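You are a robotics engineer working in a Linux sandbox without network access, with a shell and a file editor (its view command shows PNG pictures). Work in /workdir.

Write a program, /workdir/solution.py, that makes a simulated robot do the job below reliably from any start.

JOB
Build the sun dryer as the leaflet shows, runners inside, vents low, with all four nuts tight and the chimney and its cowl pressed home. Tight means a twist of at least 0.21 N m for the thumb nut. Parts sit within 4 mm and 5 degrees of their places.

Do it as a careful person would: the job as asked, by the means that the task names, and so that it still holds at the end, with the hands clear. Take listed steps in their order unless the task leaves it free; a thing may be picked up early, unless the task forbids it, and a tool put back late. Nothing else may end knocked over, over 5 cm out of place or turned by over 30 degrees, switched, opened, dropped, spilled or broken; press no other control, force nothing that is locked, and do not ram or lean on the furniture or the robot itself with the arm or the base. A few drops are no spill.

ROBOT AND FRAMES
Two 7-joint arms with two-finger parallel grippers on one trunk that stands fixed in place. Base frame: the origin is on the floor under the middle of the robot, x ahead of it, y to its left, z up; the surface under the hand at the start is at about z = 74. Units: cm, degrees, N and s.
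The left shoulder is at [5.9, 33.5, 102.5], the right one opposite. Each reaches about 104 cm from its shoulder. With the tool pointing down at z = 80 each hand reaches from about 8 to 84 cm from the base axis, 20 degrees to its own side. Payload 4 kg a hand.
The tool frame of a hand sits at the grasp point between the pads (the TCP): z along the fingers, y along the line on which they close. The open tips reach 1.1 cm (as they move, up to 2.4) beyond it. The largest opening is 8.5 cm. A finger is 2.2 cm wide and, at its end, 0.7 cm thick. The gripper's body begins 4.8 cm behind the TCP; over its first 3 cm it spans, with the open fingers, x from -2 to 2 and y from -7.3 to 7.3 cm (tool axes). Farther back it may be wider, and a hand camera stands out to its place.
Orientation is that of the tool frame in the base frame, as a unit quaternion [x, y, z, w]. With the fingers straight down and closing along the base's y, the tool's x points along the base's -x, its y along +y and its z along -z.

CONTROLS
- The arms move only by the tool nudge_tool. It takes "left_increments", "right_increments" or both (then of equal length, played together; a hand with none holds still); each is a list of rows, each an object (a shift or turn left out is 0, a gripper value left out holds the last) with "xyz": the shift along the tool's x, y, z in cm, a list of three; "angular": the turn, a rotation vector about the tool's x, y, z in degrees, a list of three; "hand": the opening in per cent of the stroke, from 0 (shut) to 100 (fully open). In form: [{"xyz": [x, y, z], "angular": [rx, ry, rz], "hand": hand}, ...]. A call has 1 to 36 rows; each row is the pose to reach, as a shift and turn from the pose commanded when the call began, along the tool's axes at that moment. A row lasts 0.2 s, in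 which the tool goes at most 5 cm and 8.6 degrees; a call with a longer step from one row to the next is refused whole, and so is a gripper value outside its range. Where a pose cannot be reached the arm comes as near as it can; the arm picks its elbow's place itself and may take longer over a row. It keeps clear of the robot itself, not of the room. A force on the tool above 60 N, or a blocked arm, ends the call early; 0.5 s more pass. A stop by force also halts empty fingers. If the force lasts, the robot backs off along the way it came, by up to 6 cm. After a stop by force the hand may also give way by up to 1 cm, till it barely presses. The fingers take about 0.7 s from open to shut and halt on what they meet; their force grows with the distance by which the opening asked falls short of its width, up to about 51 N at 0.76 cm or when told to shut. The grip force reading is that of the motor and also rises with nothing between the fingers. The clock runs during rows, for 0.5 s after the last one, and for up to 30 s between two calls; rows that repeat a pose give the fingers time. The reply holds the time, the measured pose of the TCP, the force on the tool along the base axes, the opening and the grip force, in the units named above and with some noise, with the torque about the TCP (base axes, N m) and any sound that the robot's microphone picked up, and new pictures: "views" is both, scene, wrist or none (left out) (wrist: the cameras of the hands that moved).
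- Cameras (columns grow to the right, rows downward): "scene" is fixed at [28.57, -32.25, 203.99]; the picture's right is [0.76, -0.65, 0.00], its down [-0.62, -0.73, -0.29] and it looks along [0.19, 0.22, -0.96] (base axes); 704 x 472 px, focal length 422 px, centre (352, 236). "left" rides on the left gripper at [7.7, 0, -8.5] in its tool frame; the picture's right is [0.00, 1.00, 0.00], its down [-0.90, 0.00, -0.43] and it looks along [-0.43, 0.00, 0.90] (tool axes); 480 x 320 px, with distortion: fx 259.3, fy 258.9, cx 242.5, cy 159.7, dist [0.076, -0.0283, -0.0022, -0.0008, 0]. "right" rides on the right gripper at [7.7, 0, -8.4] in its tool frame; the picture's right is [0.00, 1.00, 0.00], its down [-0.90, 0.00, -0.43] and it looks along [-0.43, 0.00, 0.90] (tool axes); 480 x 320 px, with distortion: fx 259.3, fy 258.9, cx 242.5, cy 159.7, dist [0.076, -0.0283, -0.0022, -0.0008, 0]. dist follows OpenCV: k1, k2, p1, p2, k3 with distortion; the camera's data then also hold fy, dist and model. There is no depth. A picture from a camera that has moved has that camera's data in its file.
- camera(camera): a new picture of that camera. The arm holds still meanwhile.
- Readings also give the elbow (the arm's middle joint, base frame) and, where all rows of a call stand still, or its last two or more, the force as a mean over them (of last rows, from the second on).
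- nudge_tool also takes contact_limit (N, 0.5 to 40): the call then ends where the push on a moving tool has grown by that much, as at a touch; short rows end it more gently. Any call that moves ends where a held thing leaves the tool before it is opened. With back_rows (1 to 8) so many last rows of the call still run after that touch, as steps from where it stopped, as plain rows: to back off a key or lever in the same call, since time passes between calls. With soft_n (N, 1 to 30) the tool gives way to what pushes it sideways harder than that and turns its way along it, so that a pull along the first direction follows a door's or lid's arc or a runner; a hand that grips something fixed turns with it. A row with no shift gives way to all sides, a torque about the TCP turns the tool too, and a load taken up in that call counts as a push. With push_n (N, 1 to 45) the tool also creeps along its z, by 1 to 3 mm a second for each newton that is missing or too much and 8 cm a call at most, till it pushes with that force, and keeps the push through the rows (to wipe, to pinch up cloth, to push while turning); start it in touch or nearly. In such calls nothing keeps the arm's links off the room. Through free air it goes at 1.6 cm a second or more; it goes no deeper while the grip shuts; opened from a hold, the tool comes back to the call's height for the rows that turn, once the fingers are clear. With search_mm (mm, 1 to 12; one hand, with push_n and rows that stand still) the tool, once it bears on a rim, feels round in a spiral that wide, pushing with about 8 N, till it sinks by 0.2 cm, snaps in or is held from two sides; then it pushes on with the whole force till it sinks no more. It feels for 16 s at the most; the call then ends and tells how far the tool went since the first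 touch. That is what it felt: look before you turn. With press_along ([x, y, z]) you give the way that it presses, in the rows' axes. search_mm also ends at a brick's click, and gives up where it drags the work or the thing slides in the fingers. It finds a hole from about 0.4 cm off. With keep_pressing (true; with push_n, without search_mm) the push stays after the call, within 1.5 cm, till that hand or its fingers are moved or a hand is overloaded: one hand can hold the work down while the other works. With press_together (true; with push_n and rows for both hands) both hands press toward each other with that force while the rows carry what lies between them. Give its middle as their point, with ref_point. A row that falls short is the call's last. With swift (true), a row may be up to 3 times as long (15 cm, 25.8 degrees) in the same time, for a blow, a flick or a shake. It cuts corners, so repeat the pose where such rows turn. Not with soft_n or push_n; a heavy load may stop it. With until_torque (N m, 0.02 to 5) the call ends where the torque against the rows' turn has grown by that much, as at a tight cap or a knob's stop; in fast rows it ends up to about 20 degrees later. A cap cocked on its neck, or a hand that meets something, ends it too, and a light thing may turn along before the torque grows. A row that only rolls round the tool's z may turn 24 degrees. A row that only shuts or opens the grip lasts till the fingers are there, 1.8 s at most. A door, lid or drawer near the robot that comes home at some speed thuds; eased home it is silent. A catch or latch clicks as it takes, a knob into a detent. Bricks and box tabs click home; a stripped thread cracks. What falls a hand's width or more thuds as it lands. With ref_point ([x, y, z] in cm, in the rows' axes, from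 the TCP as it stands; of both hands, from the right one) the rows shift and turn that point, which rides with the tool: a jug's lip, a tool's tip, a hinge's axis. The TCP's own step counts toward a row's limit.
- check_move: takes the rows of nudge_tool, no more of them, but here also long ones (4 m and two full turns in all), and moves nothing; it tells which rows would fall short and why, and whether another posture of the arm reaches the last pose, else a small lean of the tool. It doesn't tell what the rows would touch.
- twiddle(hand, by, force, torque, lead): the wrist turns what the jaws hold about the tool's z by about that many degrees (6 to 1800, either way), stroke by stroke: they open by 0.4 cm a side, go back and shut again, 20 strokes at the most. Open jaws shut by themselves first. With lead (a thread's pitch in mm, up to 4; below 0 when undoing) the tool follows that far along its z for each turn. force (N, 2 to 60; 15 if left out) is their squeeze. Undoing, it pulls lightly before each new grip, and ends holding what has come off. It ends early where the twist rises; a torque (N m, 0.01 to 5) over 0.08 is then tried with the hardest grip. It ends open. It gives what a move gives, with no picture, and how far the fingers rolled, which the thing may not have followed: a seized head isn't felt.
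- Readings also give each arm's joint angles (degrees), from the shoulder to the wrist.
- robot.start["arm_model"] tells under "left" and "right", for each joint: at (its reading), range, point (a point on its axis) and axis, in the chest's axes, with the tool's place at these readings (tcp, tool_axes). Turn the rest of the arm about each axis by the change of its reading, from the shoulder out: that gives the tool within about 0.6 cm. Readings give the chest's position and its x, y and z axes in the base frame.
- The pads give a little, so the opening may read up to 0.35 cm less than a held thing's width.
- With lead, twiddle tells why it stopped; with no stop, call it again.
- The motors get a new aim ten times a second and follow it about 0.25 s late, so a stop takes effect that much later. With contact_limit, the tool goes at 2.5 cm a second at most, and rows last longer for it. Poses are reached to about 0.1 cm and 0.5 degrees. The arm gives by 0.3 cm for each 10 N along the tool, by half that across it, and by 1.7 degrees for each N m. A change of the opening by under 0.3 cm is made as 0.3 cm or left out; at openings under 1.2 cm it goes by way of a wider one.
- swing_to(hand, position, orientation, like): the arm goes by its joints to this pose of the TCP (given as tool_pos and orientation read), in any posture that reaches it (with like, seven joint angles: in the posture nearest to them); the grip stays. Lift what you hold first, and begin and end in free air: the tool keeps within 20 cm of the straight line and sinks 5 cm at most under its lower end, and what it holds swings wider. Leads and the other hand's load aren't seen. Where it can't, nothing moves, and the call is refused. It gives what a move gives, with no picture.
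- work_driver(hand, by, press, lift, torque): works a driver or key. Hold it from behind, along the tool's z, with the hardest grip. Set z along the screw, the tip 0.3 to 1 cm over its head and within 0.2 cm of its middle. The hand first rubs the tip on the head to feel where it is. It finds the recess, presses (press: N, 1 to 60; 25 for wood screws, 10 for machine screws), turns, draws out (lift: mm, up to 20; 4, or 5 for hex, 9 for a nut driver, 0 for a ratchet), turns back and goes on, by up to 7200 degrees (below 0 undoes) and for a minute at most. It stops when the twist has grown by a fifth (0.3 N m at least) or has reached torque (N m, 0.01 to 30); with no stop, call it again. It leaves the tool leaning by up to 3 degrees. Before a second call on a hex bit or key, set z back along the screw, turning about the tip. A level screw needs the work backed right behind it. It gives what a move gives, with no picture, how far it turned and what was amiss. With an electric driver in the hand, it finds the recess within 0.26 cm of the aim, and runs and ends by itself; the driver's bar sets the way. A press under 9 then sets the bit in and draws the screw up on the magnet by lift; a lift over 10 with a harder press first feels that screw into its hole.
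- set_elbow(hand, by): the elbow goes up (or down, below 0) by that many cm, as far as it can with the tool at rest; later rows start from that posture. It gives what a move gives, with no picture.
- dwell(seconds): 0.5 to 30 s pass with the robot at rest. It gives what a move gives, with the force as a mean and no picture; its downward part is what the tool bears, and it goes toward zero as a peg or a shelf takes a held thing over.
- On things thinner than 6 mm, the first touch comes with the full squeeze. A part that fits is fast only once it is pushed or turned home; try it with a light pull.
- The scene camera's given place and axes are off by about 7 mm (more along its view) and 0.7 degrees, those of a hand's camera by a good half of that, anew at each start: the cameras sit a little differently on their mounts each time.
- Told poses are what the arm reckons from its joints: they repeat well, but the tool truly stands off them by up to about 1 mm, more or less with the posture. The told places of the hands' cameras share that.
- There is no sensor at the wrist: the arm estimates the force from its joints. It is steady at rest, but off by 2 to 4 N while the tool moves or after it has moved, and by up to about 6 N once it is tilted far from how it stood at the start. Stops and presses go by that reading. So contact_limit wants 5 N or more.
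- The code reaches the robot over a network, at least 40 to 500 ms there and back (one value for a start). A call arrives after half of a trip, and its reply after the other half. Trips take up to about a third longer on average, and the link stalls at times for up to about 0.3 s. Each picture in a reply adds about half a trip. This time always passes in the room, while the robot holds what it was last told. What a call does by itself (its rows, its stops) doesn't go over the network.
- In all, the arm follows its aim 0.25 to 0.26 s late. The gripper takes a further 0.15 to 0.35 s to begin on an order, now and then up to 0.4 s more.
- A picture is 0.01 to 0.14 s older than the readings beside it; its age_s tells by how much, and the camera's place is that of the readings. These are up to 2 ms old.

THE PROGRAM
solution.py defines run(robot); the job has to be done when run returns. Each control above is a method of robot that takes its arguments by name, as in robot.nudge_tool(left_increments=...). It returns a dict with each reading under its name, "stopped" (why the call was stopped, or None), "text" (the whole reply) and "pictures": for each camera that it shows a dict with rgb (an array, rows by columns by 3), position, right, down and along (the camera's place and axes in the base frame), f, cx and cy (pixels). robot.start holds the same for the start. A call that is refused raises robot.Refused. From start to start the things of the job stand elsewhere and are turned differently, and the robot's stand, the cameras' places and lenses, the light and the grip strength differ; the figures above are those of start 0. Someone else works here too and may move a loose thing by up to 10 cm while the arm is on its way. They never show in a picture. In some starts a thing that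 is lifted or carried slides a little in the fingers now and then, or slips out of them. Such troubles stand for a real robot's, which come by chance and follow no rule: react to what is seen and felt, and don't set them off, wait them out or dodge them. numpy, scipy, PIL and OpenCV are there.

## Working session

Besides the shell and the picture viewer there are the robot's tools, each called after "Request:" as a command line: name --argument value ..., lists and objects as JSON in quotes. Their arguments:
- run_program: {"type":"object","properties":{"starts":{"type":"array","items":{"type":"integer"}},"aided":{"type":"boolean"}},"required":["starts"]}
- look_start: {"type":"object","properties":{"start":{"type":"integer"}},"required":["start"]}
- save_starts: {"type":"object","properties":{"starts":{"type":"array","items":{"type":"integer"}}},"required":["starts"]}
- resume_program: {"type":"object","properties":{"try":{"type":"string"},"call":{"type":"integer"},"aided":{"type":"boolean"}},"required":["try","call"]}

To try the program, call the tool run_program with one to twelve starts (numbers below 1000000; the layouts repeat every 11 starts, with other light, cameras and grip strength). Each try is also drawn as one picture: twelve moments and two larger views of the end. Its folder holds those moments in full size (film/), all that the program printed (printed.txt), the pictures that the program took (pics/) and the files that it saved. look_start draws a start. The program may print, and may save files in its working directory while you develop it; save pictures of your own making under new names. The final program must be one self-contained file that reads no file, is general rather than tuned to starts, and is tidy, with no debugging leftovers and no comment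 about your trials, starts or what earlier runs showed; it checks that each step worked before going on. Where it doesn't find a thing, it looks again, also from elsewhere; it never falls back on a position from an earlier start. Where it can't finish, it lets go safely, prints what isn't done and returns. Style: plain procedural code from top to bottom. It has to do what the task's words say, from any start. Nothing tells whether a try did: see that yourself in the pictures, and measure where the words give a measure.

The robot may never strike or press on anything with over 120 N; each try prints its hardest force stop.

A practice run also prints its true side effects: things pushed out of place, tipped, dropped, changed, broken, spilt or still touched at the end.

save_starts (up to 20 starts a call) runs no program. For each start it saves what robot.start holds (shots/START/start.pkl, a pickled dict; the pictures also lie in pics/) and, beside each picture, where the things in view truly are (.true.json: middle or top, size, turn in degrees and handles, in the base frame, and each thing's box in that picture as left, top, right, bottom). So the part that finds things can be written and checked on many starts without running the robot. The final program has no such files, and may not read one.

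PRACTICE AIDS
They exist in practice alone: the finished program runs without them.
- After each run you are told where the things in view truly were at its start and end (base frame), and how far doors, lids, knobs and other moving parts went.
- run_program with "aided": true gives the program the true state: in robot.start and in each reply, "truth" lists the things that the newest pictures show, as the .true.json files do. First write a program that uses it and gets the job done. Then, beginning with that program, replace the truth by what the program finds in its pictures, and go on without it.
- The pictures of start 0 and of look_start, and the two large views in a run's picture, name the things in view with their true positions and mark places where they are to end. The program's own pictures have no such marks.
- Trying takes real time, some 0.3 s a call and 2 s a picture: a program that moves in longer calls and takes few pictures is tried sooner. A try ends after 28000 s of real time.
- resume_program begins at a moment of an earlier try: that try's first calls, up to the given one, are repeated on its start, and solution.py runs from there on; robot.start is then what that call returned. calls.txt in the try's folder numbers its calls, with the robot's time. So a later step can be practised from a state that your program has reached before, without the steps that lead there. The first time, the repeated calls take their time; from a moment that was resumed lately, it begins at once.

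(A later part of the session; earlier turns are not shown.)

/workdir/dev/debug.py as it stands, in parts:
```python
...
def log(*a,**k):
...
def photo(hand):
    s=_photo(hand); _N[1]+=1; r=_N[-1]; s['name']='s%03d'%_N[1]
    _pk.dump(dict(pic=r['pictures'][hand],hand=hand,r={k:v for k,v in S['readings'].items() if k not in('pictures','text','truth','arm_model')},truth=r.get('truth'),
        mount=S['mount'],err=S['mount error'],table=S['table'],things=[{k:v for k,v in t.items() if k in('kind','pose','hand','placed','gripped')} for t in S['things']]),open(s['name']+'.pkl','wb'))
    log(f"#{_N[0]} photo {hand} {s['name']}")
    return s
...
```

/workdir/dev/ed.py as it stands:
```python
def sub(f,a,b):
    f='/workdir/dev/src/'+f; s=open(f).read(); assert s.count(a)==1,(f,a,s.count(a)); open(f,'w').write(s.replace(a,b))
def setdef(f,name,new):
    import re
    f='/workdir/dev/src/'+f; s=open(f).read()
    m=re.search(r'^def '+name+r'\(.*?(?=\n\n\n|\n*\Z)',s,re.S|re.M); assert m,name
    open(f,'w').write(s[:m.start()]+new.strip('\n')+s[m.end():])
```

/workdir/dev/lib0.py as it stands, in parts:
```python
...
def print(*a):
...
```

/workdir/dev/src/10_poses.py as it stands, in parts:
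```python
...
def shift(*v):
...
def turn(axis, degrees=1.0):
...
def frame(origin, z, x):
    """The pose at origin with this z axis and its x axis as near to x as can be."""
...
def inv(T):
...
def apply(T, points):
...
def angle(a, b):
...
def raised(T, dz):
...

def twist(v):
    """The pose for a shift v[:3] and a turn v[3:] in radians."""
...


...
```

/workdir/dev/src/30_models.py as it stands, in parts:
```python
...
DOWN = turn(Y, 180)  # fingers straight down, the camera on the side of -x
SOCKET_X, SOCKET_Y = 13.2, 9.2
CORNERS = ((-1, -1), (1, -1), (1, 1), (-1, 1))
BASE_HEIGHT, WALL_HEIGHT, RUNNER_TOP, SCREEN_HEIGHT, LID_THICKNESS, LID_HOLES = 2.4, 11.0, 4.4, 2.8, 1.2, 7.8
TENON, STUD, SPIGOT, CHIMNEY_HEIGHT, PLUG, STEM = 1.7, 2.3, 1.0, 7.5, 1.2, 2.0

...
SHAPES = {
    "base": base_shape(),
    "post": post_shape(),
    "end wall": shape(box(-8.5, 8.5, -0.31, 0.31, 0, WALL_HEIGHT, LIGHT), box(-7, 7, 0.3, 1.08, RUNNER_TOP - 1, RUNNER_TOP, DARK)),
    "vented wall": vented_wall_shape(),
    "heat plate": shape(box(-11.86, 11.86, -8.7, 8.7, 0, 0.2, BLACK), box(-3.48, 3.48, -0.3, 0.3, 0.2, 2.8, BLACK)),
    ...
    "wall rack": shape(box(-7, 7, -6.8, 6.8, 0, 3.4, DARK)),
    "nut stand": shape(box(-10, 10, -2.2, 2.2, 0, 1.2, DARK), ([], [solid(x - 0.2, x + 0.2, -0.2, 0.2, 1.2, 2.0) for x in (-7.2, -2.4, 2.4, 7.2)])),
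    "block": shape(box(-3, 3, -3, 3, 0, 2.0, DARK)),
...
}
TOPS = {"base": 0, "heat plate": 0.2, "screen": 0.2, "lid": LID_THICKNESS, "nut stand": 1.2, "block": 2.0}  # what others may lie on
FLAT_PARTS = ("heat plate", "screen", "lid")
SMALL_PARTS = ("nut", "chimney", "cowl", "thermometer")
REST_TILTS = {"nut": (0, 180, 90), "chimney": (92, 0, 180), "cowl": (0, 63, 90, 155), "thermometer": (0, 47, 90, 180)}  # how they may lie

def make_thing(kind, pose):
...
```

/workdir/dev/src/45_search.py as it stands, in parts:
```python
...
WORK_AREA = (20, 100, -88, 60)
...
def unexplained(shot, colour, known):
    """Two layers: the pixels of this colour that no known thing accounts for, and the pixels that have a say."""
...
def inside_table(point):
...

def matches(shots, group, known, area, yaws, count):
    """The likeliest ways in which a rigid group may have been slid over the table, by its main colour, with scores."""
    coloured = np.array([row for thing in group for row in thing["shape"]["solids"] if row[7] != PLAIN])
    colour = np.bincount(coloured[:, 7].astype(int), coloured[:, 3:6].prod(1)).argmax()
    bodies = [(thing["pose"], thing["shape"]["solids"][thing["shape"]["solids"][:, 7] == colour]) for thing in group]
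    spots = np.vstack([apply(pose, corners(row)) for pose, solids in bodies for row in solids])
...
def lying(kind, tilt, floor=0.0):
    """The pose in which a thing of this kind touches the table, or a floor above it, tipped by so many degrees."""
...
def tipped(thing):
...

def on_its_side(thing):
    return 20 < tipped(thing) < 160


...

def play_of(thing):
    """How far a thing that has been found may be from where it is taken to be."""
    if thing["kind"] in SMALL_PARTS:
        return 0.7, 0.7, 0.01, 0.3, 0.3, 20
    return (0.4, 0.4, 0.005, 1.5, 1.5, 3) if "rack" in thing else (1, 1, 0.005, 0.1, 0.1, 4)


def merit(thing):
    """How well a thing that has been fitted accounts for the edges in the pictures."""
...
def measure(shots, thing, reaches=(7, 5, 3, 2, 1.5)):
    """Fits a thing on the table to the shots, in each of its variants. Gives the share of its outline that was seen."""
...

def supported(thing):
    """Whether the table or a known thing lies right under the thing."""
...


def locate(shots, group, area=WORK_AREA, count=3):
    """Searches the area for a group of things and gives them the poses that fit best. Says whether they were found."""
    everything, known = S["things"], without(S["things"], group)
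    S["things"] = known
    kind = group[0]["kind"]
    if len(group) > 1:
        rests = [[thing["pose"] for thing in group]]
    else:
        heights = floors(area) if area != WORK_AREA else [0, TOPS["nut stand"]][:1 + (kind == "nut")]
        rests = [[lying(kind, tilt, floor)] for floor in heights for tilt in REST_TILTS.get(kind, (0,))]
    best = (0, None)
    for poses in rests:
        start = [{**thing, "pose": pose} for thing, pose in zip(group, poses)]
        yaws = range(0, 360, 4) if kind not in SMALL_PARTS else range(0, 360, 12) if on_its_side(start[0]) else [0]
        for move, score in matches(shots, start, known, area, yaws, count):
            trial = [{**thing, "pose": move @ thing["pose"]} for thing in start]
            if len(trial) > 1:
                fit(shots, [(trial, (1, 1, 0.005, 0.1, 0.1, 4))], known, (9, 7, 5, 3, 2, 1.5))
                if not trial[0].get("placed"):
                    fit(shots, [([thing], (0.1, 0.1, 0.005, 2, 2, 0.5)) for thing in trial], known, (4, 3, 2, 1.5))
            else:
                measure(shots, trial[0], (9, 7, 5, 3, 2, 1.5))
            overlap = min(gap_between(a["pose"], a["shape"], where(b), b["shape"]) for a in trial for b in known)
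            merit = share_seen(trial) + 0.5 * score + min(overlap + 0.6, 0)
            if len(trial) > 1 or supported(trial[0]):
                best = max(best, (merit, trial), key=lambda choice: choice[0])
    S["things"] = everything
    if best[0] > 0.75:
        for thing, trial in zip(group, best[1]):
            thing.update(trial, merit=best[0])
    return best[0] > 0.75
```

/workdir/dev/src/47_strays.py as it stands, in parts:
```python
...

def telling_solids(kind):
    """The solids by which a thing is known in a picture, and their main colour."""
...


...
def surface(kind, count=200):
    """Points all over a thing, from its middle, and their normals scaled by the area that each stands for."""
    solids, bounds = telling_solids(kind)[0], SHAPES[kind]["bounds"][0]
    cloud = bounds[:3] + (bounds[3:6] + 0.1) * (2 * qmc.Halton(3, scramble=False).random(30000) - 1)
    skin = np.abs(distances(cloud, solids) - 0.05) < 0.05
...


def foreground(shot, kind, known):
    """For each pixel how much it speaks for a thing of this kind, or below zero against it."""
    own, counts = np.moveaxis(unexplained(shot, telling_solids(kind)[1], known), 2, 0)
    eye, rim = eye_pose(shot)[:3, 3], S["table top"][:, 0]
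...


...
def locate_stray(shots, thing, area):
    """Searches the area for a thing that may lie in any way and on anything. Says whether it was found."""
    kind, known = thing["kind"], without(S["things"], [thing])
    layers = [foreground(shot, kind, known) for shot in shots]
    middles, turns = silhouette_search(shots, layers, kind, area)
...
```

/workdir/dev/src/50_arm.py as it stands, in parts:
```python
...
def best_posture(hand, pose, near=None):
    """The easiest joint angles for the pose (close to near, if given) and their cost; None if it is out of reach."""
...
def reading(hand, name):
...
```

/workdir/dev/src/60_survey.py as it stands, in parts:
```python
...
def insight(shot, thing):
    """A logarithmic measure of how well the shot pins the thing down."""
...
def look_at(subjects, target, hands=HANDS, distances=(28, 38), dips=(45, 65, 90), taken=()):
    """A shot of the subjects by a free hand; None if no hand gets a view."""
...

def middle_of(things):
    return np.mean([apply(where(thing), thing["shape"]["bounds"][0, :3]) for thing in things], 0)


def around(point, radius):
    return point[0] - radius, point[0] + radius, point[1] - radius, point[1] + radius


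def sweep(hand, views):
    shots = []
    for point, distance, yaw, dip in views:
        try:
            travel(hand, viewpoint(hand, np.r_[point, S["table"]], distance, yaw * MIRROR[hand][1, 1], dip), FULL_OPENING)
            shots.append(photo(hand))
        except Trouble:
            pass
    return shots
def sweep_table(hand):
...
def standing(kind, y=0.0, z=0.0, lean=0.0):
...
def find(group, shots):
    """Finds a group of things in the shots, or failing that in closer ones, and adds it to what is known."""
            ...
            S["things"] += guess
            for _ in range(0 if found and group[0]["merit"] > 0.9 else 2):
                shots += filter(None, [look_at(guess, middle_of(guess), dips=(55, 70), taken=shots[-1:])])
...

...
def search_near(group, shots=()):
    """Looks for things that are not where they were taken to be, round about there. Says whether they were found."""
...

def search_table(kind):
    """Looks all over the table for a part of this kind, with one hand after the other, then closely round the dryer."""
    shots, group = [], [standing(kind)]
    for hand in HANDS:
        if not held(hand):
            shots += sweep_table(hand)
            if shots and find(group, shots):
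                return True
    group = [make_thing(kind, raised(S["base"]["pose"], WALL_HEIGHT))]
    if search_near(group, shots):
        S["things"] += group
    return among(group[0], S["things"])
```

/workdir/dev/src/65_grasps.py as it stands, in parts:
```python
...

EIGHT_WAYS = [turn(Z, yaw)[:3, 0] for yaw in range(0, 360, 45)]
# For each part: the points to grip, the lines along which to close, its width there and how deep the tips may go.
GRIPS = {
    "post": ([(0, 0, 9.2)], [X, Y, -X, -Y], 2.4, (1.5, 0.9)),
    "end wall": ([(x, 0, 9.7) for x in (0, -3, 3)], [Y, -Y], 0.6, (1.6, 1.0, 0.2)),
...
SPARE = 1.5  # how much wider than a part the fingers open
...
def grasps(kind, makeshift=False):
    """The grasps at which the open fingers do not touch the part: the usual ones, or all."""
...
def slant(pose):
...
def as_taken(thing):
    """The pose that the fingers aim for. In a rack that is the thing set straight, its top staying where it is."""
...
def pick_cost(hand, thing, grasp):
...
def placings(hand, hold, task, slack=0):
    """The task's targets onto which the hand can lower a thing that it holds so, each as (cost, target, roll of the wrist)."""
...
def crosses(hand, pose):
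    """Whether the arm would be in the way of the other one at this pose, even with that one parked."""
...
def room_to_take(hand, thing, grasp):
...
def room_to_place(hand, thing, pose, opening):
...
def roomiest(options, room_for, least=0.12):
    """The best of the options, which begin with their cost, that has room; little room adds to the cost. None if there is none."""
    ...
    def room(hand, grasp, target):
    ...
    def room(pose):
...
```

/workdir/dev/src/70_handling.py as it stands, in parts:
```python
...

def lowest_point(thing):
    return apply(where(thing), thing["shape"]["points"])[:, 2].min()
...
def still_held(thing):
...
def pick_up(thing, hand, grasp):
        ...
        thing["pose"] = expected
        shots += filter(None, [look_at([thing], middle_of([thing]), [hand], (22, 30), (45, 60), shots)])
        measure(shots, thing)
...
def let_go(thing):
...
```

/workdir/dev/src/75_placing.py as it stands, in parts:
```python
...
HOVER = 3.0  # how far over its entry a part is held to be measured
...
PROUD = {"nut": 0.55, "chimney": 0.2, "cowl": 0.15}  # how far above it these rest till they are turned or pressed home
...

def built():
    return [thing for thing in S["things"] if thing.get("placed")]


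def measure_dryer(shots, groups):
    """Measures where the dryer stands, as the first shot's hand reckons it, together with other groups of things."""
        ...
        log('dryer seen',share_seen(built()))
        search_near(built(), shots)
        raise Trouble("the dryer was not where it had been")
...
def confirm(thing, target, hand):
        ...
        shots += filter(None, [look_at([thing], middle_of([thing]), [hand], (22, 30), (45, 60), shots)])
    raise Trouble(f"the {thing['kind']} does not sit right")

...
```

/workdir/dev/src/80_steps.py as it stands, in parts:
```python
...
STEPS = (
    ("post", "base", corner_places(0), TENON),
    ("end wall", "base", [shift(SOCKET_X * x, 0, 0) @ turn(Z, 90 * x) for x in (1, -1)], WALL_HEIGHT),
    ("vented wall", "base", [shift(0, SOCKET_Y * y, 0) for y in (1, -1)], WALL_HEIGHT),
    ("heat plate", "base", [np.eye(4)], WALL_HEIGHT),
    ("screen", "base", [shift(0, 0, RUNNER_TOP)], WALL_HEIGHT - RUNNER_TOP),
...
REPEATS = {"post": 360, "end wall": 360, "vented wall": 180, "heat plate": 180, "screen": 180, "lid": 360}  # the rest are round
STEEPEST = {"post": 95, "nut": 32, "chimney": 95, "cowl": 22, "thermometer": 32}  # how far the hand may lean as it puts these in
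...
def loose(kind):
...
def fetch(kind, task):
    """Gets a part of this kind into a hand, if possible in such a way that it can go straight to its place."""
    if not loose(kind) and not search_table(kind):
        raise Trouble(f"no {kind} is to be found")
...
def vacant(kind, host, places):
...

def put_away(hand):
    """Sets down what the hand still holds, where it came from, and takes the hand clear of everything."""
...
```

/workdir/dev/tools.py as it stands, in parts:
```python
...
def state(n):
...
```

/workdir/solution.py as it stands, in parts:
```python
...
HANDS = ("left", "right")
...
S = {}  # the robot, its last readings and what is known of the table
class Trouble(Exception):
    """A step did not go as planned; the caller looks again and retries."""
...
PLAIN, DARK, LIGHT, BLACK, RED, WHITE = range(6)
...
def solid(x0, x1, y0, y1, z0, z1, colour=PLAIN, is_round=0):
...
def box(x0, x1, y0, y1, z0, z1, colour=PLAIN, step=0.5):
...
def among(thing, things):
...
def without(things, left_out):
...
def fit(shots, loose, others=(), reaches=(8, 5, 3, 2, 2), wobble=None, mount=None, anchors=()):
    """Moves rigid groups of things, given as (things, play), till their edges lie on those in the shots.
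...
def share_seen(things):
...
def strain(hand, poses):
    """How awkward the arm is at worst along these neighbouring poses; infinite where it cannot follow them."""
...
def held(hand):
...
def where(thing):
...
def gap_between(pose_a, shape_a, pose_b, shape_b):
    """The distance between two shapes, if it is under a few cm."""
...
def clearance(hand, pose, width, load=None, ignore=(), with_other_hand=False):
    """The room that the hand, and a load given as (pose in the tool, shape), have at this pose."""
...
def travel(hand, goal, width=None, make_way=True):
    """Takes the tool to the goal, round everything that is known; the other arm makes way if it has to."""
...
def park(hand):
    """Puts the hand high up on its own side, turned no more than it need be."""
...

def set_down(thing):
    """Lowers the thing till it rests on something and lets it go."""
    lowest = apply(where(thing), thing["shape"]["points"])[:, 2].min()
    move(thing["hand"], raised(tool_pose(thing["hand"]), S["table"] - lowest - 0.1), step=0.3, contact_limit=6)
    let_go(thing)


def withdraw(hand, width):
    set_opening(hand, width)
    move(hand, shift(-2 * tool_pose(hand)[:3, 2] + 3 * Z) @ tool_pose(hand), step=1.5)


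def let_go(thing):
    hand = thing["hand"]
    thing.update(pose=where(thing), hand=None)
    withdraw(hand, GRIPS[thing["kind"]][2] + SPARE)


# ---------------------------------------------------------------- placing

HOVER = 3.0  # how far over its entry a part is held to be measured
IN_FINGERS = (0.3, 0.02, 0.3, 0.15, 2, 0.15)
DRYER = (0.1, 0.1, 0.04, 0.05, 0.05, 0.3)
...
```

```bash
cd /workdir && cat > dev/e1.py <<'EOF'
exec(open('/workdir/dev/ed.py').read())
import re
def deldef(f,name):
    f='/workdir/dev/src/'+f; s=open(f).read()
    m=re.search(r'^def '+name+r'\(.*?\n\n\n',s,re.S|re.M); assert m,name
    open(f,'w').write(s[:m.start()]+s[m.end():])
deldef('45_search.py','floors'); deldef('45_search.py','supported')
sub('30_models.py','TOPS = {"base": 0, "heat plate": 0.2, "screen": 0.2, "lid": LID_THICKNESS, "nut stand": 1.2, "block": 2.0}  # what others may lie on\n','')
sub('30_models.py','box(-10, 10, -2.2, 2.2, 0, 1.2, DARK), ([], [solid(x - 0.2, x + 0.2, -0.2, 0.2, 1.2, 2.0) for x in (-7.2, -2.4, 2.4, 7.2)])),',
 'box(-10, 10, -2.2, 2.2, 0, STAND_HEIGHT, DARK), ([], [solid(x - 0.2, x + 0.2, -0.2, 0.2, 0, 2) for x in (-7.2, -2.4, 2.4, 7.2)])),')
sub('30_models.py','TENON, STUD, SPIGOT, CHIMNEY_HEIGHT, PLUG, STEM = 1.7, 2.3, 1.0, 7.5, 1.2, 2.0','TENON, STUD, SPIGOT, CHIMNEY_HEIGHT, PLUG, STEM, STAND_HEIGHT = 1.7, 2.3, 1.0, 7.5, 1.2, 2.0, 1.2')
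sub('30_models.py','REST_TILTS = {"nut": (0, 180, 90), "chimney": (92, 0, 180), "cowl": (0, 63, 90, 155), "thermometer": (0, 47, 90, 180)}  # how they may lie',
 '# How far each of these may be tipped as it lies; the first two ways are the usual ones.\nREST_TILTS = {"nut": (0, 180, 90), "chimney": (92, 0, 180), "cowl": (0, 63, 90, 155), "thermometer": (0, 47, 90, 180)}')
setdef('45_search.py','play_of','''
def play_of(thing):
    """How far a thing that has been found may be from where it is taken to be."""
    if "rack" in thing:
        return 0.4, 0.4, 0.005, 1.5, 1.5, 3
    rise, tilt = (0.1, 1) if "stray" in thing else (0.01, 0.3) if thing["kind"] in SMALL_PARTS else (0.005, 0.1)
    return (0.7, 0.7, rise, tilt, tilt, 20) if thing["kind"] in SMALL_PARTS else (1, 1, rise, tilt, tilt, 4)
''')
sub('45_search.py','''def matches(shots, group, known, area, yaws, count):
    """The likeliest ways in which a rigid group may have been slid over the table, by its main colour, with scores."""
    coloured = np.array([row for thing in group for row in thing["shape"]["solids"] if row[7] != PLAIN])
    colour = np.bincount(coloured[:, 7].astype(int), coloured[:, 3:6].prod(1)).argmax()
''','''def main_colour(thing):
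    solids = thing["shape"]["solids"]
    return np.bincount(solids[:, 7].astype(int), solids[:, 3:6].prod(1) * (solids[:, 7] != PLAIN)).argmax()


def matches(shots, group, known, area, yaws, count):
    """The likeliest ways in which a rigid group may have been slid over the table, by its main colour, with scores."""
    colour = main_colour(group[0])
''')
setdef('45_search.py','locate','''
def locate(shots, group, area=WORK_AREA, count=3):
    """Searches the area for a group of things that rest in a usual way and gives them their poses. Says whether they were found."""
    everything, known = S["things"], without(S["things"], group)
    S["things"], kind = known, group[0]["kind"]
    rests = [[thing["pose"] for thing in group]]
    if len(group) == 1 and "rack" not in group[0]:
        floors = (0, STAND_HEIGHT) if kind == "nut" else (0,)
        rests = [[lying(kind, tilt, floor)] for floor in floors for tilt in REST_TILTS.get(kind, (0,))[:2]]
    best = (0, None)
    for poses in rests:
        start = [{**thing, "pose": pose} for thing, pose in zip(group, poses)]
        yaws = range(0, 360, 4) if kind not in SMALL_PARTS else range(0, 360, 12) if on_its_side(start[0]) else [0]
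        for move, score in matches(shots, start, known, area, yaws, count):
            trial = [{**thing, "pose": move @ thing["pose"]} for thing in start]
            if len(trial) > 1:
                fit(shots, [(trial, (1, 1, 0.005, 0.1, 0.1, 4))], known, (9, 7, 5, 3, 2, 1.5))
                if not trial[0].get("placed"):
                    fit(shots, [([thing], (0.1, 0.1, 0.005, 2, 2, 0.5)) for thing in trial], known, (4, 3, 2, 1.5))
            else:
                measure(shots, trial[0], (9, 7, 5, 3, 2, 1.5))
            overlap = min(gap_between(a["pose"], a["shape"], where(b), b["shape"]) for a in trial for b in known)
            if len(trial) > 1 or "rack" in trial[0] or lowest_point(trial[0]) < floor_under(middle_of(trial)) + 0.5:
                best = max(best, (share_seen(trial) + 0.5 * score + min(overlap + 0.6, 0), trial), key=lambda choice: choice[0])
    S["things"] = everything
    if best[0] > 0.75:
        for thing, trial in zip(group, best[1]):
            thing.update(trial, certainty=best[0])
    return best[0] > 0.75
''')
sub('45_search.py','''def on_its_side(thing):''','''def middle_of(things):
    return np.mean([apply(where(thing), thing["shape"]["bounds"][0, :3]) for thing in things], 0)


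def lowest_point(thing):
    return apply(where(thing), thing["shape"]["points"])[:, 2].min()


def floor_under(point):
    """The height of the table, or of the highest known thing, at this place."""
    column = np.r_[point[:2], S["table"]] + np.outer(np.arange(0, 17, 0.1), Z)
    inside_ = np.any([distances(apply(inv(where(thing)), column), thing["shape"]["solids"]) < 0.06 for thing in S["things"]], 0)
    return column[inside_, 2].max(initial=S["table"])


def on_its_side(thing):''')
deldef('60_survey.py','middle_of'); deldef('70_handling.py','lowest_point')
sub('60_survey.py','group[0]["merit"] > 0.9','group[0]["certainty"] > 0.9')
deldef('47_strays.py','telling_solids')
sub('47_strays.py','''    solids, bounds = telling_solids(kind)[0], SHAPES[kind]["bounds"][0]
''','''    solids, bounds = SHAPES[kind]["solids"], SHAPES[kind]["bounds"][0]
    solids = solids[(solids[:, 7] != PLAIN) | (kind in SMALL_PARTS)]
''')
sub('47_strays.py','''def foreground(shot, kind, known):
    """For each pixel how much it speaks for a thing of this kind, or below zero against it."""
    own, counts = np.moveaxis(unexplained(shot, telling_solids(kind)[1], known), 2, 0)''','''def foreground(shot, colour, known):
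    """For each pixel how much it speaks for a thing of this main colour, or below zero against it."""
    own, counts = np.moveaxis(unexplained(shot, colour, known), 2, 0)''')
sub('47_strays.py','foreground(shot, kind, known) for','foreground(shot, main_colour(thing), known) for')
setdef('60_survey.py','search_near','''
def find_dryer_again(shots):
    """Looks for the dryer round about where it stood."""
    shots, middle = list(shots), middle_of(built())
    for distances in ((26, 34), (34, 42), (44,)):
        shots += filter(None, [look_at(built(), middle, distances=distances, dips=(50, 65, 85), taken=shots)])
        if len(shots) > 1 and locate(shots, built(), around(middle, 14)):
            return


def found_at_ease(shots, thing, area):
    """Whether the shots show the thing as it lay, or slid elsewhere in the area, with its rack if it stands in one."""
    rack, before = thing.get("rack"), thing["pose"]
    if measure(shots, thing) > 0.75:
        return True
    thing["pose"] = before
    row = [other for other in S["things"] if rack and other.get("rack") is rack] or [thing]
    poses = [other["pose"] for other in row]
    if locate(shots, row, area) and measure(shots, thing) > 0.75:
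        if rack:
            moved = thing["pose"] @ inv(before) @ rack["pose"]
            rack["pose"] = frame(np.r_[moved[:2, 3], S["table"]], Z, moved[:3, 0])
        return True
    for other, pose in zip(row, poses):
        other["pose"] = pose
    return False


def find_again(thing, middle, shots=()):
    """Looks for a thing that has fallen or been moved, round about the middle. Says whether it was found; if not it is forgotten."""
    places = [middle] + [middle + 10 * way for way in EIGHT_WAYS if inside_table(middle + 10 * way) > 0]
    markers = [make_thing("nut", shift(*place[:2], floor_under(place))) for place in places]
    shots, closer, found = list(shots), False, False
    for _ in range(5):
        subjects = [thing] if closer else [marker for marker in markers if sum(insight(shot, marker) > 0 for shot in shots) < 2] or markers
        shots += filter(None, [look_at(subjects, middle_of(subjects), distances=(30, 40), dips=(50, 65, 85), taken=shots)])
        if len(shots) > 1:
            if found := found_at_ease(shots, thing, around(middle, 18)):
                break
            found = locate_stray(shots, thing, around(middle, 20))
            if found and closer and thing["seen"] > 0.65:
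                break
            closer = found
    log('FOUND AGAIN' if found else 'LOST',thing['kind'],len(shots),'%.2f'%thing.get('seen',0),thing['pose'][:3,3],'tip %.0f'%tipped(thing),'stray' in thing)
    S["things"] = [other for other in S["things"] if found or other is not thing] + [thing] * (found and not among(thing, S["things"]))
    return found
''')
setdef('60_survey.py','search_table','''
def search_table(kind):
    """Looks all over the table for a part of this kind, with one hand after the other, then closely round the dryer."""
    shots, thing = [], {**standing(kind), "stray": True}
    for hand in HANDS:
        if not held(hand):
            shots += sweep_table(hand)
            if shots and find([thing], shots):
                return True
    if shots and locate_stray(shots, thing, WORK_AREA) and find_again(thing, middle_of([thing])):
        return True
    return find_again(thing, middle_of([S["base"]]))
''')
sub('75_placing.py','search_near(built(), shots)','find_dryer_again(shots)')
sub('75_placing.py','''def built():
    return [thing for thing in S["things"] if thing.get("placed")]


''','')
sub('60_survey.py','def find_dryer_again(','''def built():
    return [thing for thing in S["things"] if thing.get("placed")]


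def find_dryer_again(''')
sub('75_placing.py','''    raise Trouble(f"the {thing['kind']} does not sit right")''','''    thing["stray"] = True
    raise Trouble(f"the {thing['kind']} does not sit right")''')
sub('65_grasps.py','EIGHT_WAYS = [turn(Z, yaw)[:3, 0] for yaw in range(0, 360, 45)]\n','')
sub('10_poses.py','''def twist(v):''','''EIGHT_WAYS = [turn(Z, yaw)[:3, 0] for yaw in range(0, 360, 45)]


def twist(v):''') if 0 else None
sub('30_models.py','SOCKET_X, SOCKET_Y = 13.2, 9.2','EIGHT_WAYS = [turn(Z, yaw)[:3, 0] for yaw in range(0, 360, 45)]\nSOCKET_X, SOCKET_Y = 13.2, 9.2')
setdef('80_steps.py','put_away','''
def set_down(thing):
    """Sets down a thing that is held, where it came from or else where there is room."""
    hand, level = thing["hand"], raised(where(thing), S["table"] - lowest_point(thing))
    load, places = (thing["pose"], thing["shape"]), [(0, thing["taken from"][0])]
    places += [(20, shift(np.r_[x, y, 0] - level[:3, 3] * [1, 1, 0]) @ level) for x in range(32, 75, 6) for y in range(-60, 45, 6)]
    options = [(cost + strain(hand, [place @ inv(thing["pose"])]), raised(place, 4) @ inv(thing["pose"])) for cost, place in places]
    if way := roomiest(options, lambda pose: not crosses(hand, pose) and clearance(hand, pose, thing["width"] + SPARE, load) - 0.2):
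        travel(hand, way[1])
        move(hand, raised(way[1], -4), step=0.4, contact_limit=7)
        let_go(thing)


def put_away(hand):
    """Empties the hand and takes it clear of everything."""
    try:
        if held(hand) and still_held(held(hand)):
            set_down(held(hand))
        park(hand)
    except Trouble as trouble:
        print(trouble)
''')
EOF
python3 dev/e1.py && sed -i "s/if k in('kind','pose','hand','placed','gripped')/if k in('kind','pose','hand','placed','width','stray')/" dev/debug.py && dev/build.sh && python3 -m pyflakes solution.py 2>&1 | head; cat dev/t.py | head -30; ls dev; cat dev/mkstate.py
```

```text
python3.13: No module named pyflakes
exec(open('/workdir/dev/tools.py').read())
import time
ims=[]
for run,ns,kind,c in(('021_start17',(28,29,30),'post',(46,-14)),('020_start16',(46,47,48),'vented wall',(78,-19)),('021_start20',(114,115,116),'thermometer',(27,-14)),('021_start21',(89,90,91),'chimney',(41,-44)),
   ('020_start14',(50,51,52),'heat plate',None),('021_start20',(68,69,70),'screen',None),('021_start20',(100,101),'chimney',(60,-12))):
    ckpt(run,'0'); shots=[load(f'/workdir/runs/{run}/s{n:03d}') for n in ns]; th=restore(shots[0])
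    c=c or shots[0]['tools'][shots[0]['hand']][:2,3]
    t=min([t for t in th if t['kind']==kind and not t.get('placed')],key=lambda t:np.linalg.norm(t['pose'][:2,3]-c))
    t0=time.time(); ok=locate_stray(shots,t,around(c,18)); print(ok,'%.1fs'%(time.time()-t0))
    s=shots[-1]; ims.append(draw(s,[t],th,sc=1)); f=foreground(s,kind,without(th,[t])); ims.append(cv2.cvtColor(cv2.resize(((f[::-1,::-1]+0.5)*170).clip(0,255).astype(np.uint8),(480,320)),cv2.COLOR_GRAY2BGR))
sheet(ims,4)
build.sh
cal1.py
debug.py
e1.py
ed.py
lg.sh
lib0.py
m0.py
m1.py
m2.py
m_survey.py
meas.py
mkstate.py
mont.py
show.py
src
src_bak1
sum.sh
t.py
tools.py
import tools
from tools import *
import time
tools.look_at=lambda *a,**k: None
for n in map(int,sys.argv[1:]):
    t0=time.time()
    shots,truth=survey_data(n)
    S['mount error']={h:np.eye(4) for h in HANDS}
    find_table(shots)
    S['things']=[find_base(shots)]; S['base']=S['things'][0]; S['base']['placed']=True
    for g in kit():
        if not tools.find(g,shots): print(n,'missing',g[0]['kind'])
    st=pickle.load(open(f'/workdir/shots/{n}/start.pkl','rb'))
    pickle.dump(({k:v for k,v in S.items() if k not in('readings',)},truth),open(f'/workdir/view/state{n}.pk','wb'))
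    print(n,round(time.time()-t0),[(t['kind'],np.round(t['pose'][:2,3],1).tolist(),round(heading(t['pose'])),round(tipped(t))) for t in S['things'] if t['kind'] in('base','wall rack','leaflet','nut','chimney','cowl','thermometer','block')],flush=True)
```

```bash
cd /workdir && cat > dev/lint.py <<'EOF'
import symtable,builtins,sys,ast,re
src=open('/workdir/solution.py').read()
top=symtable.symtable(src,'s','exec')
defined={s.get_name() for s in top.get_symbols() if s.is_assigned() or s.is_imported() or s.is_namespace()}
used=set()
def walk(t):
    for s in t.get_symbols():
        if s.is_referenced() and (t is top or s.is_global()): used.add(s.get_name())
        if t is not top and t.get_type()=='function' and s.is_local() and not s.is_referenced() and not s.get_name().startswith(('_','.')):
            def free(t): return any(s.get_name() in [x.get_name() for x in c.get_symbols() if x.is_free()] or free(c) for c in t.get_children())
            if not free(t): print('unused local',t.get_name(),s.get_name())
        if t is not top and t.get_type()=='function' and s.is_local() and s.get_name() in defined: print('shadows',t.get_name(),s.get_name())
    for c in t.get_children(): walk(c)
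walk(top)
print('undefined',used-defined-set(dir(builtins))); print('unused',defined-used-{'run'})
print('long',[i+1 for i,l in enumerate(src.split('\n')) if len(l)>140], len(src.split('\n')),'lines')
EOF
python3 dev/lint.py; cd dev; (timeout 560 python3 mkstate.py 0 1 2 3 4 5 > /tmp/a.txt 2>&1 &) ; timeout 560 python3 mkstate.py 6 7 8 9 10 > /tmp/b.txt 2>&1; sleep 20; cat /tmp/a.txt /tmp/b.txt | sed "s/[',]//g" | cut -c1-400
```

```text
shadows frame z
shadows frame x
unused local edge n1
unused local edge n2
shadows polygon x
shadows polygon y
shadows opening z
unused local opening step
unused local opening up
shadows opening row
shadows ring z
shadows ring x
shadows ring y
unused local cylinder side
shadows cylinder row
shadows corners row
unused local corners outline
shadows corners z
shadows corners x
shadows corners y
shadows skeleton row
shadows shape row
shadows blocked way
shadows base_shape x
shadows base_shape y
unused local vented_wall_shape vent
shadows vented_wall_shape y
shadows vented_wall_shape row
shadows lid_shape x
shadows lid_shape y
unused local without left_out
shadows to_pixels x
shadows to_pixels y
unused local hidden grow
shadows match_edges row
shadows fit loose
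unused local fit wobble
unused local fit mount
shadows fit row
unused local matches known
unused local matches colour
shadows matches row
unused local matches z
shadows matches z
unused local matches yaw
shadows matches yaw
unused local variants pivot
unused local variants spins
shadows variants y
shadows variants yaw
shadows variants spin
unused local locate move
shadows locate move
unused local in_view points
unused local locate_stray turns
shadows locate_stray yaw
shadows postures lift
shadows gap_between move
unused local beads poses
unused local beads line
unused local between way
shadows between way
unused local joint_way slip
shadows joint_way travel
shadows plan_way z
shadows park yaw
shadows viewpoint yaw
shadows best_views distances
shadows best_views yaw
unused local best_views sight
unused local look_at subjects
unused local look_at target
unused local look_at distances
shadows look_at distances
unused local look_at dips
unused local look_at taken
shadows look_at merit
shadows sweep yaw
shadows sweep_table x
shadows sweep_table y
shadows find_base move
shadows standing y
shadows standing z
shadows kit y
shadows add_rack row
unused local find move
shadows find move
shadows survey move
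shadows find_dryer_again distances
shadows found_at_ease row
shadows find_again way
shadows edge_grasps x
shadows edge_grasps z
shadows room_to_place opening
unused local transfer cost
unused local meeting width
shadows meeting y
shadows meeting yaw
shadows genexpr opening
unused local draw_rack_nearer centre
shadows draw_rack_nearer yaw
shadows follow_slide x
shadows follow_slide z
shadows hand_over way
unused local hand_over before
shadows reach_down yaw
unused local corner_places z
shadows corner_places z
shadows corner_places x
shadows corner_places y
unused local loose kind
unused local fetch task
unused local fetch plan
shadows fetch way
shadows install way
shadows install yaw
unused local vacant kind
unused local vacant taken
unused local set_down level
shadows set_down way
shadows set_down x
shadows set_down y
undefined set()
unused set()
long [321, 323, 1179, 1493, 1503, 1518, 1519, 1539, 1940] 2038 lines
0 37 [(base [49.2 -9.9] -85 0) (leaflet [85.9 27.7] 1 0) (wall rack [74.9 -5.4] 105 0) (block [31.6 0.0] 0 0) (nut [78.2 19.8] 15 0) (nut [53.9 16.1] -9 0) (nut [46.9 13.3] 2 0) (nut [25.2 11.1] 1 0) (chimney [42.0 -35.4] -19 92) (cowl [30.3 -13.2] 0 0) (thermometer [35.2 16.0] 0 0)]
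1 37 [(base [51.4 -8.7] -89 0) (leaflet [85.5 29.4] -1 0) (wall rack [73.9 -8.5] 90 0) (block [31.5 -0.1] 0 0) (nut [69.1 7.7] -12 0) (nut [76.3 16.7] -6 0) (nut [45.6 14.2] -17 0) (nut [24.9 13.2] 1 0) (chimney [32.7 -23.9] 27 92) (cowl [34.2 12.1] 0 0) (thermometer [32.0 -10.5] 0 0)]
2 missing end wall
2 32 [(base [50.0 -15.0] -90 0) (leaflet [84.2 24.0] 0 0) (block [31.5 -5.0] 0 0) (nut [76.2 2.4] 15 0) (nut [75.2 11.3] 17 0) (nut [34.8 2.7] -1 0) (nut [41.9 13.9] -4 0) (chimney [31.0 -44.4] 173 92) (cowl [25.2 -33.0] 0 0) (thermometer [27.7 -21.2] 0 0)]
3 34 [(base [49.8 -14.2] -96 0) (leaflet [82.6 35.0] -2 0) (wall rack [74.6 -23.7] 119 0) (block [31.6 -5.0] 0 0) (nut [68.2 -3.1] -14 0) (nut [75.1 3.0] -1 0) (nut [62.4 11.3] -4 0) (nut [34.4 5.7] 13 0) (chimney [30.6 -11.9] 72 92) (cowl [29.3 -36.9] 0 0) (thermometer [28.6 -27.1] 0 0)]
4 missing nut
4 35 [(base [50.0 -15.0] -90 0) (leaflet [83.9 23.2] -6 0) (wall rack [72.9 -17.0] 72 0) (block [31.5 -5.0] 0 0) (nut [68.2 1.9] -6 0) (nut [62.3 8.2] 1 0) (nut [25.2 14.5] -12 0) (chimney [34.8 -10.2] 60 92) (cowl [30.6 -21.0] 0 0) (thermometer [26.2 2.8] 0 0)]
6 missing screen
6 missing screen
6 missing post
6 missing end wall
6 25 [(base [49.3 -15.3] -90 0) (leaflet [82.2 20.1] -9 0) (block [31.6 -4.9] 0 0) (nut [84.4 -8.1] 9 0) (nut [33.7 5.2] 7 0) (nut [28.1 8.3] 6 0) (nut [71.2 3.1] 3 0) (chimney [32.0 -30.1] -30 92) (cowl [31.5 -13.7] 0 0) (thermometer [37.6 11.2] 0 0)]
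7 36 [(base [50.3 -9.4] -90 0) (leaflet [81.5 38.3] -1 0) (wall rack [74.3 -3.6] 89 0) (block [31.5 0.0] 0 0) (nut [56.3 17.7] -1 0) (nut [34.0 -6.9] 6 0) (nut [71.4 10.7] 15 0) (nut [43.8 10.0] 4 0) (chimney [31.0 -19.7] 104 92) (cowl [26.9 -10.5] 0 0) (thermometer [29.8 10.5] 0 0)]
8 36 [(base [51.0 -6.4] -87 0) (leaflet [86.0 31.8] -1 0) (wall rack [72.9 -8.0] 90 0) (block [29.5 4.1] 108 0) (nut [66.5 17.6] -14 0) (nut [78.7 17.1] 6 0) (nut [54.7 27.2] 8 0) (nut [32.6 10.8] -180 180) (chimney [32.7 -16.6] 74 92) (cowl [30.7 -4.8] 0 0) (thermometer [35.6 6.0] 144 47)]
9 33 [(base [45.2 -19.5] -88 0) (leaflet [78.5 12.2] -5 0) (wall rack [69.5 -27.6] 85 0) (block [27.6 -20.7] -173 0) (nut [72.8 -4.1] -15 0) (nut [62.0 -0.4] -10 0) (nut [61.9 -7.8] -11 0) (nut [32.8 3.3] -4 0) (chimney [24.0 -29.4] 156 92) (cowl [25.5 -41.6] 0 0) (thermometer [26.9 -17.7] 92 47)]
10 missing end wall
10 32 [(base [55.6 -20.7] -91 0) (leaflet [90.1 18.1] 2 0) (block [36.5 -9.9] 0 0) (nut [60.6 7.6] -13 0) (nut [67.6 6.8] -8 0) (nut [29.4 -3.0] -5 0) (nut [35.9 1.4] 6 0) (chimney [37.2 -47.2] -144 92) (cowl [34.6 -34.1] 0 0) (thermometer [36.2 -22.9] 0 0)]
```

```bash
cd /workdir && sed -i "s/^        if t is not top and t.get_type()=='function' and s.is_local() and s.get_name() in defined.*$//" dev/lint.py && cat > dev/plan_all.py <<'EOF'
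exec(open('/workdir/dev/tools.py').read())
import time
def mktask(kind,host,places,entry):
    proud=PROUD.get(kind,0)
    return {"targets": [host["pose"] @ raised(place, proud) @ turn(Z, yaw) for place in places for yaw in range(0, 360, REPEATS.get(kind, 45))],"rise": entry + HOVER, "steepest": STEEPEST.get(kind, 55)}
def try_plan(kind,task,parts):
    t0=time.time()
    for plan in (transfer,pick_to_hand_over):
        if ways:=[(way,part) for part in parts if (way:=plan(part,task))]:
            way,thing=min(ways,key=lambda c:c[0][0])
            return thing,way,'%s%s %.1f/%.0f/%.0fs'%('H:' if plan is not transfer else '',way[1][0],way[0],slant(as_taken(thing)@way[2].pose),time.time()-t0)
    return parts[0],None,'NONE %.0fs'%(time.time()-t0)
def advance_to(upto,verbose=False):
    out=[]
    for kind,hk,places,entry in STEPS[:upto]:
        host=next(t for t in built() if t['kind']==hk); out.append(kind[:4]+':')
        while (v:=vacant(kind,host,places)) and loose(kind):
            task=mktask(kind,host,v,entry); parts=loose(kind)[:1 if 'wall' in kind else None]
            thing,way,txt=try_plan(kind,task,parts) if verbose else (parts[0],None,''); out.append(txt)
            thing.update(pose=way[3] if way and len(way)>3 else task['targets'][0],placed=True); thing.pop('rack',None)
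    return ' '.join(out)
if __name__=='__main__':
    for n in map(int,sys.argv[1:]):
        state(n); print(n,advance_to(11,True),flush=True)
EOF
cd dev; (timeout 500 python3 plan_all.py 0 1 2 3 4 5 > /tmp/a.txt 2>&1 &) ; timeout 500 python3 plan_all.py 8 9 10 6 7 > /tmp/b.txt 2>&1; cat /tmp/a.txt /tmp/b.txt | cut -c1-700
```

```text
0 post: r 0.6/10/1s r 0.7/0/0s r 0.9/0/0s r 0.8/0/0s end : r 0.5/5/1s r 0.6/5/0s vent: l 2.5/21/0s l 3.8/21/0s heat: l 0.5/0/0s scre: r 0.6/0/0s scre: r 0.6/0/0s lid: l 0.6/0/0s nut: r 0.3/0/11s r 0.6/0/4s r 0.6/0/2s l 1.7/15/0s chim: l 4.5/22/1s ther: r 0.8/0/1s cowl: l 0.6/10/0s
1 post: r 0.5/10/1s r 0.7/0/0s r 0.9/0/0s r 0.8/0/0s end : r 0.6/5/0s r 0.6/5/0s vent: r 1.0/11/0s r 2.5/21/0s heat: l 0.9/0/0s scre: r 0.6/0/0s scre: r 0.6/0/0s lid: l 0.9/0/0s nut: r 0.3/0/38s l 0.6/0/28s l 1.0/0/18s r 1.6/0/6s chim: H:l 0.1/8/14s ther: l 0.8/0/1s cowl: r 0.1/0/0s
2 post: r 0.5/0/1s r 0.8/0/0s r 0.8/10/0s r 0.8/0/0s end : r 0.6/5/0s r 0.5/5/0s vent: r 0.4/5/0s r 0.6/5/0s heat: l 0.5/0/0s scre: r 0.3/0/0s scre: r 0.6/0/0s lid: l 1.0/0/0s nut: l 0.3/0/4s r 0.3/0/1s l 1.4/0/1s l 1.6/15/0s chim: r 5.0/32/0s ther: l 0.8/0/0s cowl: l 1.8/20/0s
3 post: r 0.7/0/1s r 0.7/0/0s r 0.9/0/0s r 1.0/0/0s end : r 0.2/5/0s r 0.6/5/0s vent: r 0.5/5/0s r 0.8/11/0s heat: l 0.5/0/0s scre: r 0.6/0/0s scre: r 0.6/0/0s lid: r 1.6/10/0s nut: r 0.2/0/12s l 0.5/0/7s r 0.9/0/5s l 2.0/15/1s chim: l 5.3/22/0s ther: l 0.8/0/1s cowl: l 1.0/10/0s
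4 post: r 0.6/0/1s r 0.8/0/0s r 0.6/0/0s r 1.2/0/0s end : r 0.6/5/0s r 0.7/5/0s vent: r 0.5/5/0s r 0.8/5/0s heat: l 0.5/0/0s scre: r 0.6/0/0s scre: r 0.6/0/0s lid: l 1.1/0/0s nut: r 0.2/0/3s r 0.4/0/1s l 0.5/0/0s chim: l 4.7/32/0s ther: l 0.7/0/1s cowl: r 1.4/10/0s
5 38 [('base', [55.0, -13.4], -91, 0), ('leaflet', [90.0, 27.6], 0, 0), ('wall rack', [76.4, -14.6], 94, 0), ('block', [36.5, -5.0], 0, 0), ('nut', [54.6, 9.7], -7, 0), ('nut', [76.2, 12.4], 18, 0), ('nut', [70.3, -2.1], 8, 0), ('nut', [36.2, 6.4], 13, 0), ('chimney', [45.4, -41.0], -114, 92), ('cowl', [37.1,
8 post: r 0.4/0/1s r 0.8/0/0s r 0.8/0/0s r 0.8/0/0s end : r 0.6/5/1s r 0.6/5/0s vent: r 0.9/5/1s r 1.8/21/0s heat: l 0.5/0/0s scre: r 0.6/0/0s scre: r 0.8/0/0s lid: l 0.8/0/0s nut: l 0.3/0/5s l 0.4/0/2s l 1.8/15/1s H:r 1.6/0/38s chim: l 5.1/22/1s ther: NONE 8s cowl: r 0.2/0/1s
9 post: r 0.6/0/1s r 0.6/0/0s r 1.0/10/0s r 1.3/10/0s end : r 0.5/5/0s r 0.5/5/0s vent: r 0.3/5/0s r 1.2/11/0s heat: l 0.5/0/0s scre: r 0.6/0/0s scre: r 0.6/0/0s lid: r 0.5/0/0s nut: r 0.2/0/34s r 0.3/0/19s r 1.4/0/7s r 1.9/15/0s chim: H:l 2.0/12/20s ther: r 3.5/47/1s cowl: r 2.5/20/0s
10 post: r 0.7/0/1s r 0.5/0/0s r 1.0/0/0s r 0.8/0/0s end : r 0.6/5/0s r 1.9/5/0s vent: NONE 2s NONE 1s heat: l 1.8/10/0s scre: r 0.6/0/0s scre: r 1.8/10/0s lid: r 1.8/10/0s nut: r 0.3/0/3s r 0.3/0/4s r 0.4/0/2s l 1.9/15/1s chim: r 5.1/22/1s ther: l 1.2/0/2s cowl: r 1.2/10/0s
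6 post: end : r 0.8/5/0s r 1.0/5/0s vent: r 0.5/5/0s r 0.3/5/0s heat: l 0.5/0/0s scre: r 0.4/0/0s scre: r 0.7/0/0s lid: l 1.5/0/0s nut: r 0.3/0/5s l 0.4/0/3s r 1.9/15/2s r 4.8/30/1s chim: l 4.7/42/0s ther: l 0.7/0/1s cowl: r 1.3/0/2s
```

```bash
cd /workdir && cat > dev/e1.py <<'EOF'
exec(open('/workdir/dev/ed.py').read())
setdef('65_grasps.py','transfer','''
def transfer(thing, task):
    """The best way for one hand to take the thing and to place it, as (cost, hand, grasp, target)."""
    options, rooms = [], {}
    for hand, grasp in itertools.product(HANDS, grasps(thing["kind"], "stray" in thing)):
        if (cost := pick_cost(hand, thing, grasp)) < np.inf:
            roll = best_posture(hand, as_taken(thing) @ grasp.pose)[0][6]
            cost += abs(roll - reading(hand, "joint angles")[6]) / 300
            options += [(cost + more + abs(last - roll) / 300, hand, grasp, target)
                        for more, target, last in placings(hand, grasp.settled, task)]

    def room(hand, grasp, target):
        take, place = (hand, id(grasp)), (hand, *(target @ grasp.settled).round(2).flat)
        if take not in rooms:
            rooms[take] = room_to_take(hand, thing, grasp)
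        if place not in rooms and rooms[take] > 0.12:
            rooms[place] = room_to_place(hand, thing, target @ grasp.settled, grasp.width + SPARE)
        return min(rooms[take], rooms.get(place, 0))
    return roomiest(options, room)
''')
EOF
python3 dev/e1.py; cat > dev/t.py <<'EOF'
from plan_all import *
for n,k in((1,8),(8,9),(9,8)):
    state(n); advance_to(k); kind,hk,places,entry=STEPS[k]; host=next(t for t in built() if t['kind']==hk); task=mktask(kind,host,places,entry); th=loose(kind)[0]
    print(n,kind,th['pose'][:3,3],th['pose'][:3,2],'target',task['targets'][0][:3,3])
    for h in HANDS:
        rows=[]
        for g in grasps(kind,True):
            c=pick_cost(h,th,g)
            if c<np.inf:
                pl=list(placings(h,g.settled,task)); p=as_taken(th)@g.pose
                rows.append((c,slant(p),angle(g.pose[:3,2],-Z),g.pose[2,3],room_to_take(h,th,g),len(pl),max([room_to_place(h,th,t@g.settled,g.width+SPARE) for _,t,_ in pl],default=-9)))
        rows=np.array(rows).reshape(-1,7); print(h,len(rows),'roomy',(rows[:,4]>0.12).sum(),'placeable',(rows[:,6]>0.12).sum()); print(rows[np.argsort(-np.minimum(rows[:,4],rows[:,6]))[:4]].round(2))
EOF
cd dev; python3 t.py
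```

```text
1 chimney [ 32.656 -23.889  75.83 ] [-0.89  -0.455 -0.035] target [ 51.562 -16.497  88.796]
left 72 roomy 24 placeable 31
[[ 0.94 22.03 70.    4.55  0.    4.    0.19]
 [ 1.14 32.03 60.    4.6   0.    4.    1.7 ]
 [ 2.36 42.03 50.    5.03  0.    4.    2.84]
 [ 3.48 52.03 40.    5.23  0.    4.    3.23]]
right 14 roomy 6 placeable 0
[[  1.25  17.97 110.     3.59  -1.51   0.    -9.  ]
 [  1.61  17.97 110.     3.45  -1.54   0.    -9.  ]
 [  1.67  17.97 110.     3.59   0.48   0.    -9.  ]
 [  2.05  17.97 110.     3.45   0.75   0.    -9.  ]]
8 thermometer [35.594  5.976 74.141] [-0.595  0.425  0.682] target [50.532  1.347 86.602]
left 12 roomy 0 placeable 2
[[ 2.   17.01 30.    4.19 -0.58  6.    0.13]
 [ 2.   17.01 30.    4.19 -0.58  6.    0.13]
 [ 0.26  7.01 40.    4.02 -1.4   0.   -9.  ]
 [ 0.01  2.99 50.    3.8  -1.67  0.   -9.  ]]
right 18 roomy 0 placeable 8
[[ 2.46 47.01  0.    4.42 -0.47  8.    0.48]
 [ 2.84 47.01  0.    4.42 -0.47  8.    0.48]
 [ 1.52 37.01 10.    4.39 -0.57  8.    0.3 ]
 [ 1.72 37.01 10.    4.39 -0.57  8.    0.3 ]]
9 chimney [ 23.966 -29.359  75.829] [ 0.911 -0.41  -0.034] target [ 45.477 -27.26   88.801]
left 38 roomy 4 placeable 0
[[ 1.37 11.98 80.    4.28  0.    4.    0.  ]
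 [ 1.41 11.98 80.    4.28  0.    4.    0.  ]
 [ 1.66 11.98 80.    2.28  0.34  4.    0.  ]
 [ 1.25 11.98 80.    2.21  0.42  4.    0.  ]]
right 30 roomy 0 placeable 30
[[ 1.83 21.98 70.    4.55 -1.67  3.    2.6 ]
 [ 1.68 21.98 70.    4.55 -1.67  3.    2.6 ]
 [ 3.9  51.98 40.    6.83 -1.96  6.    4.79]
 [ 4.57 51.98 40.    6.83 -1.96  6.    4.79]]
```

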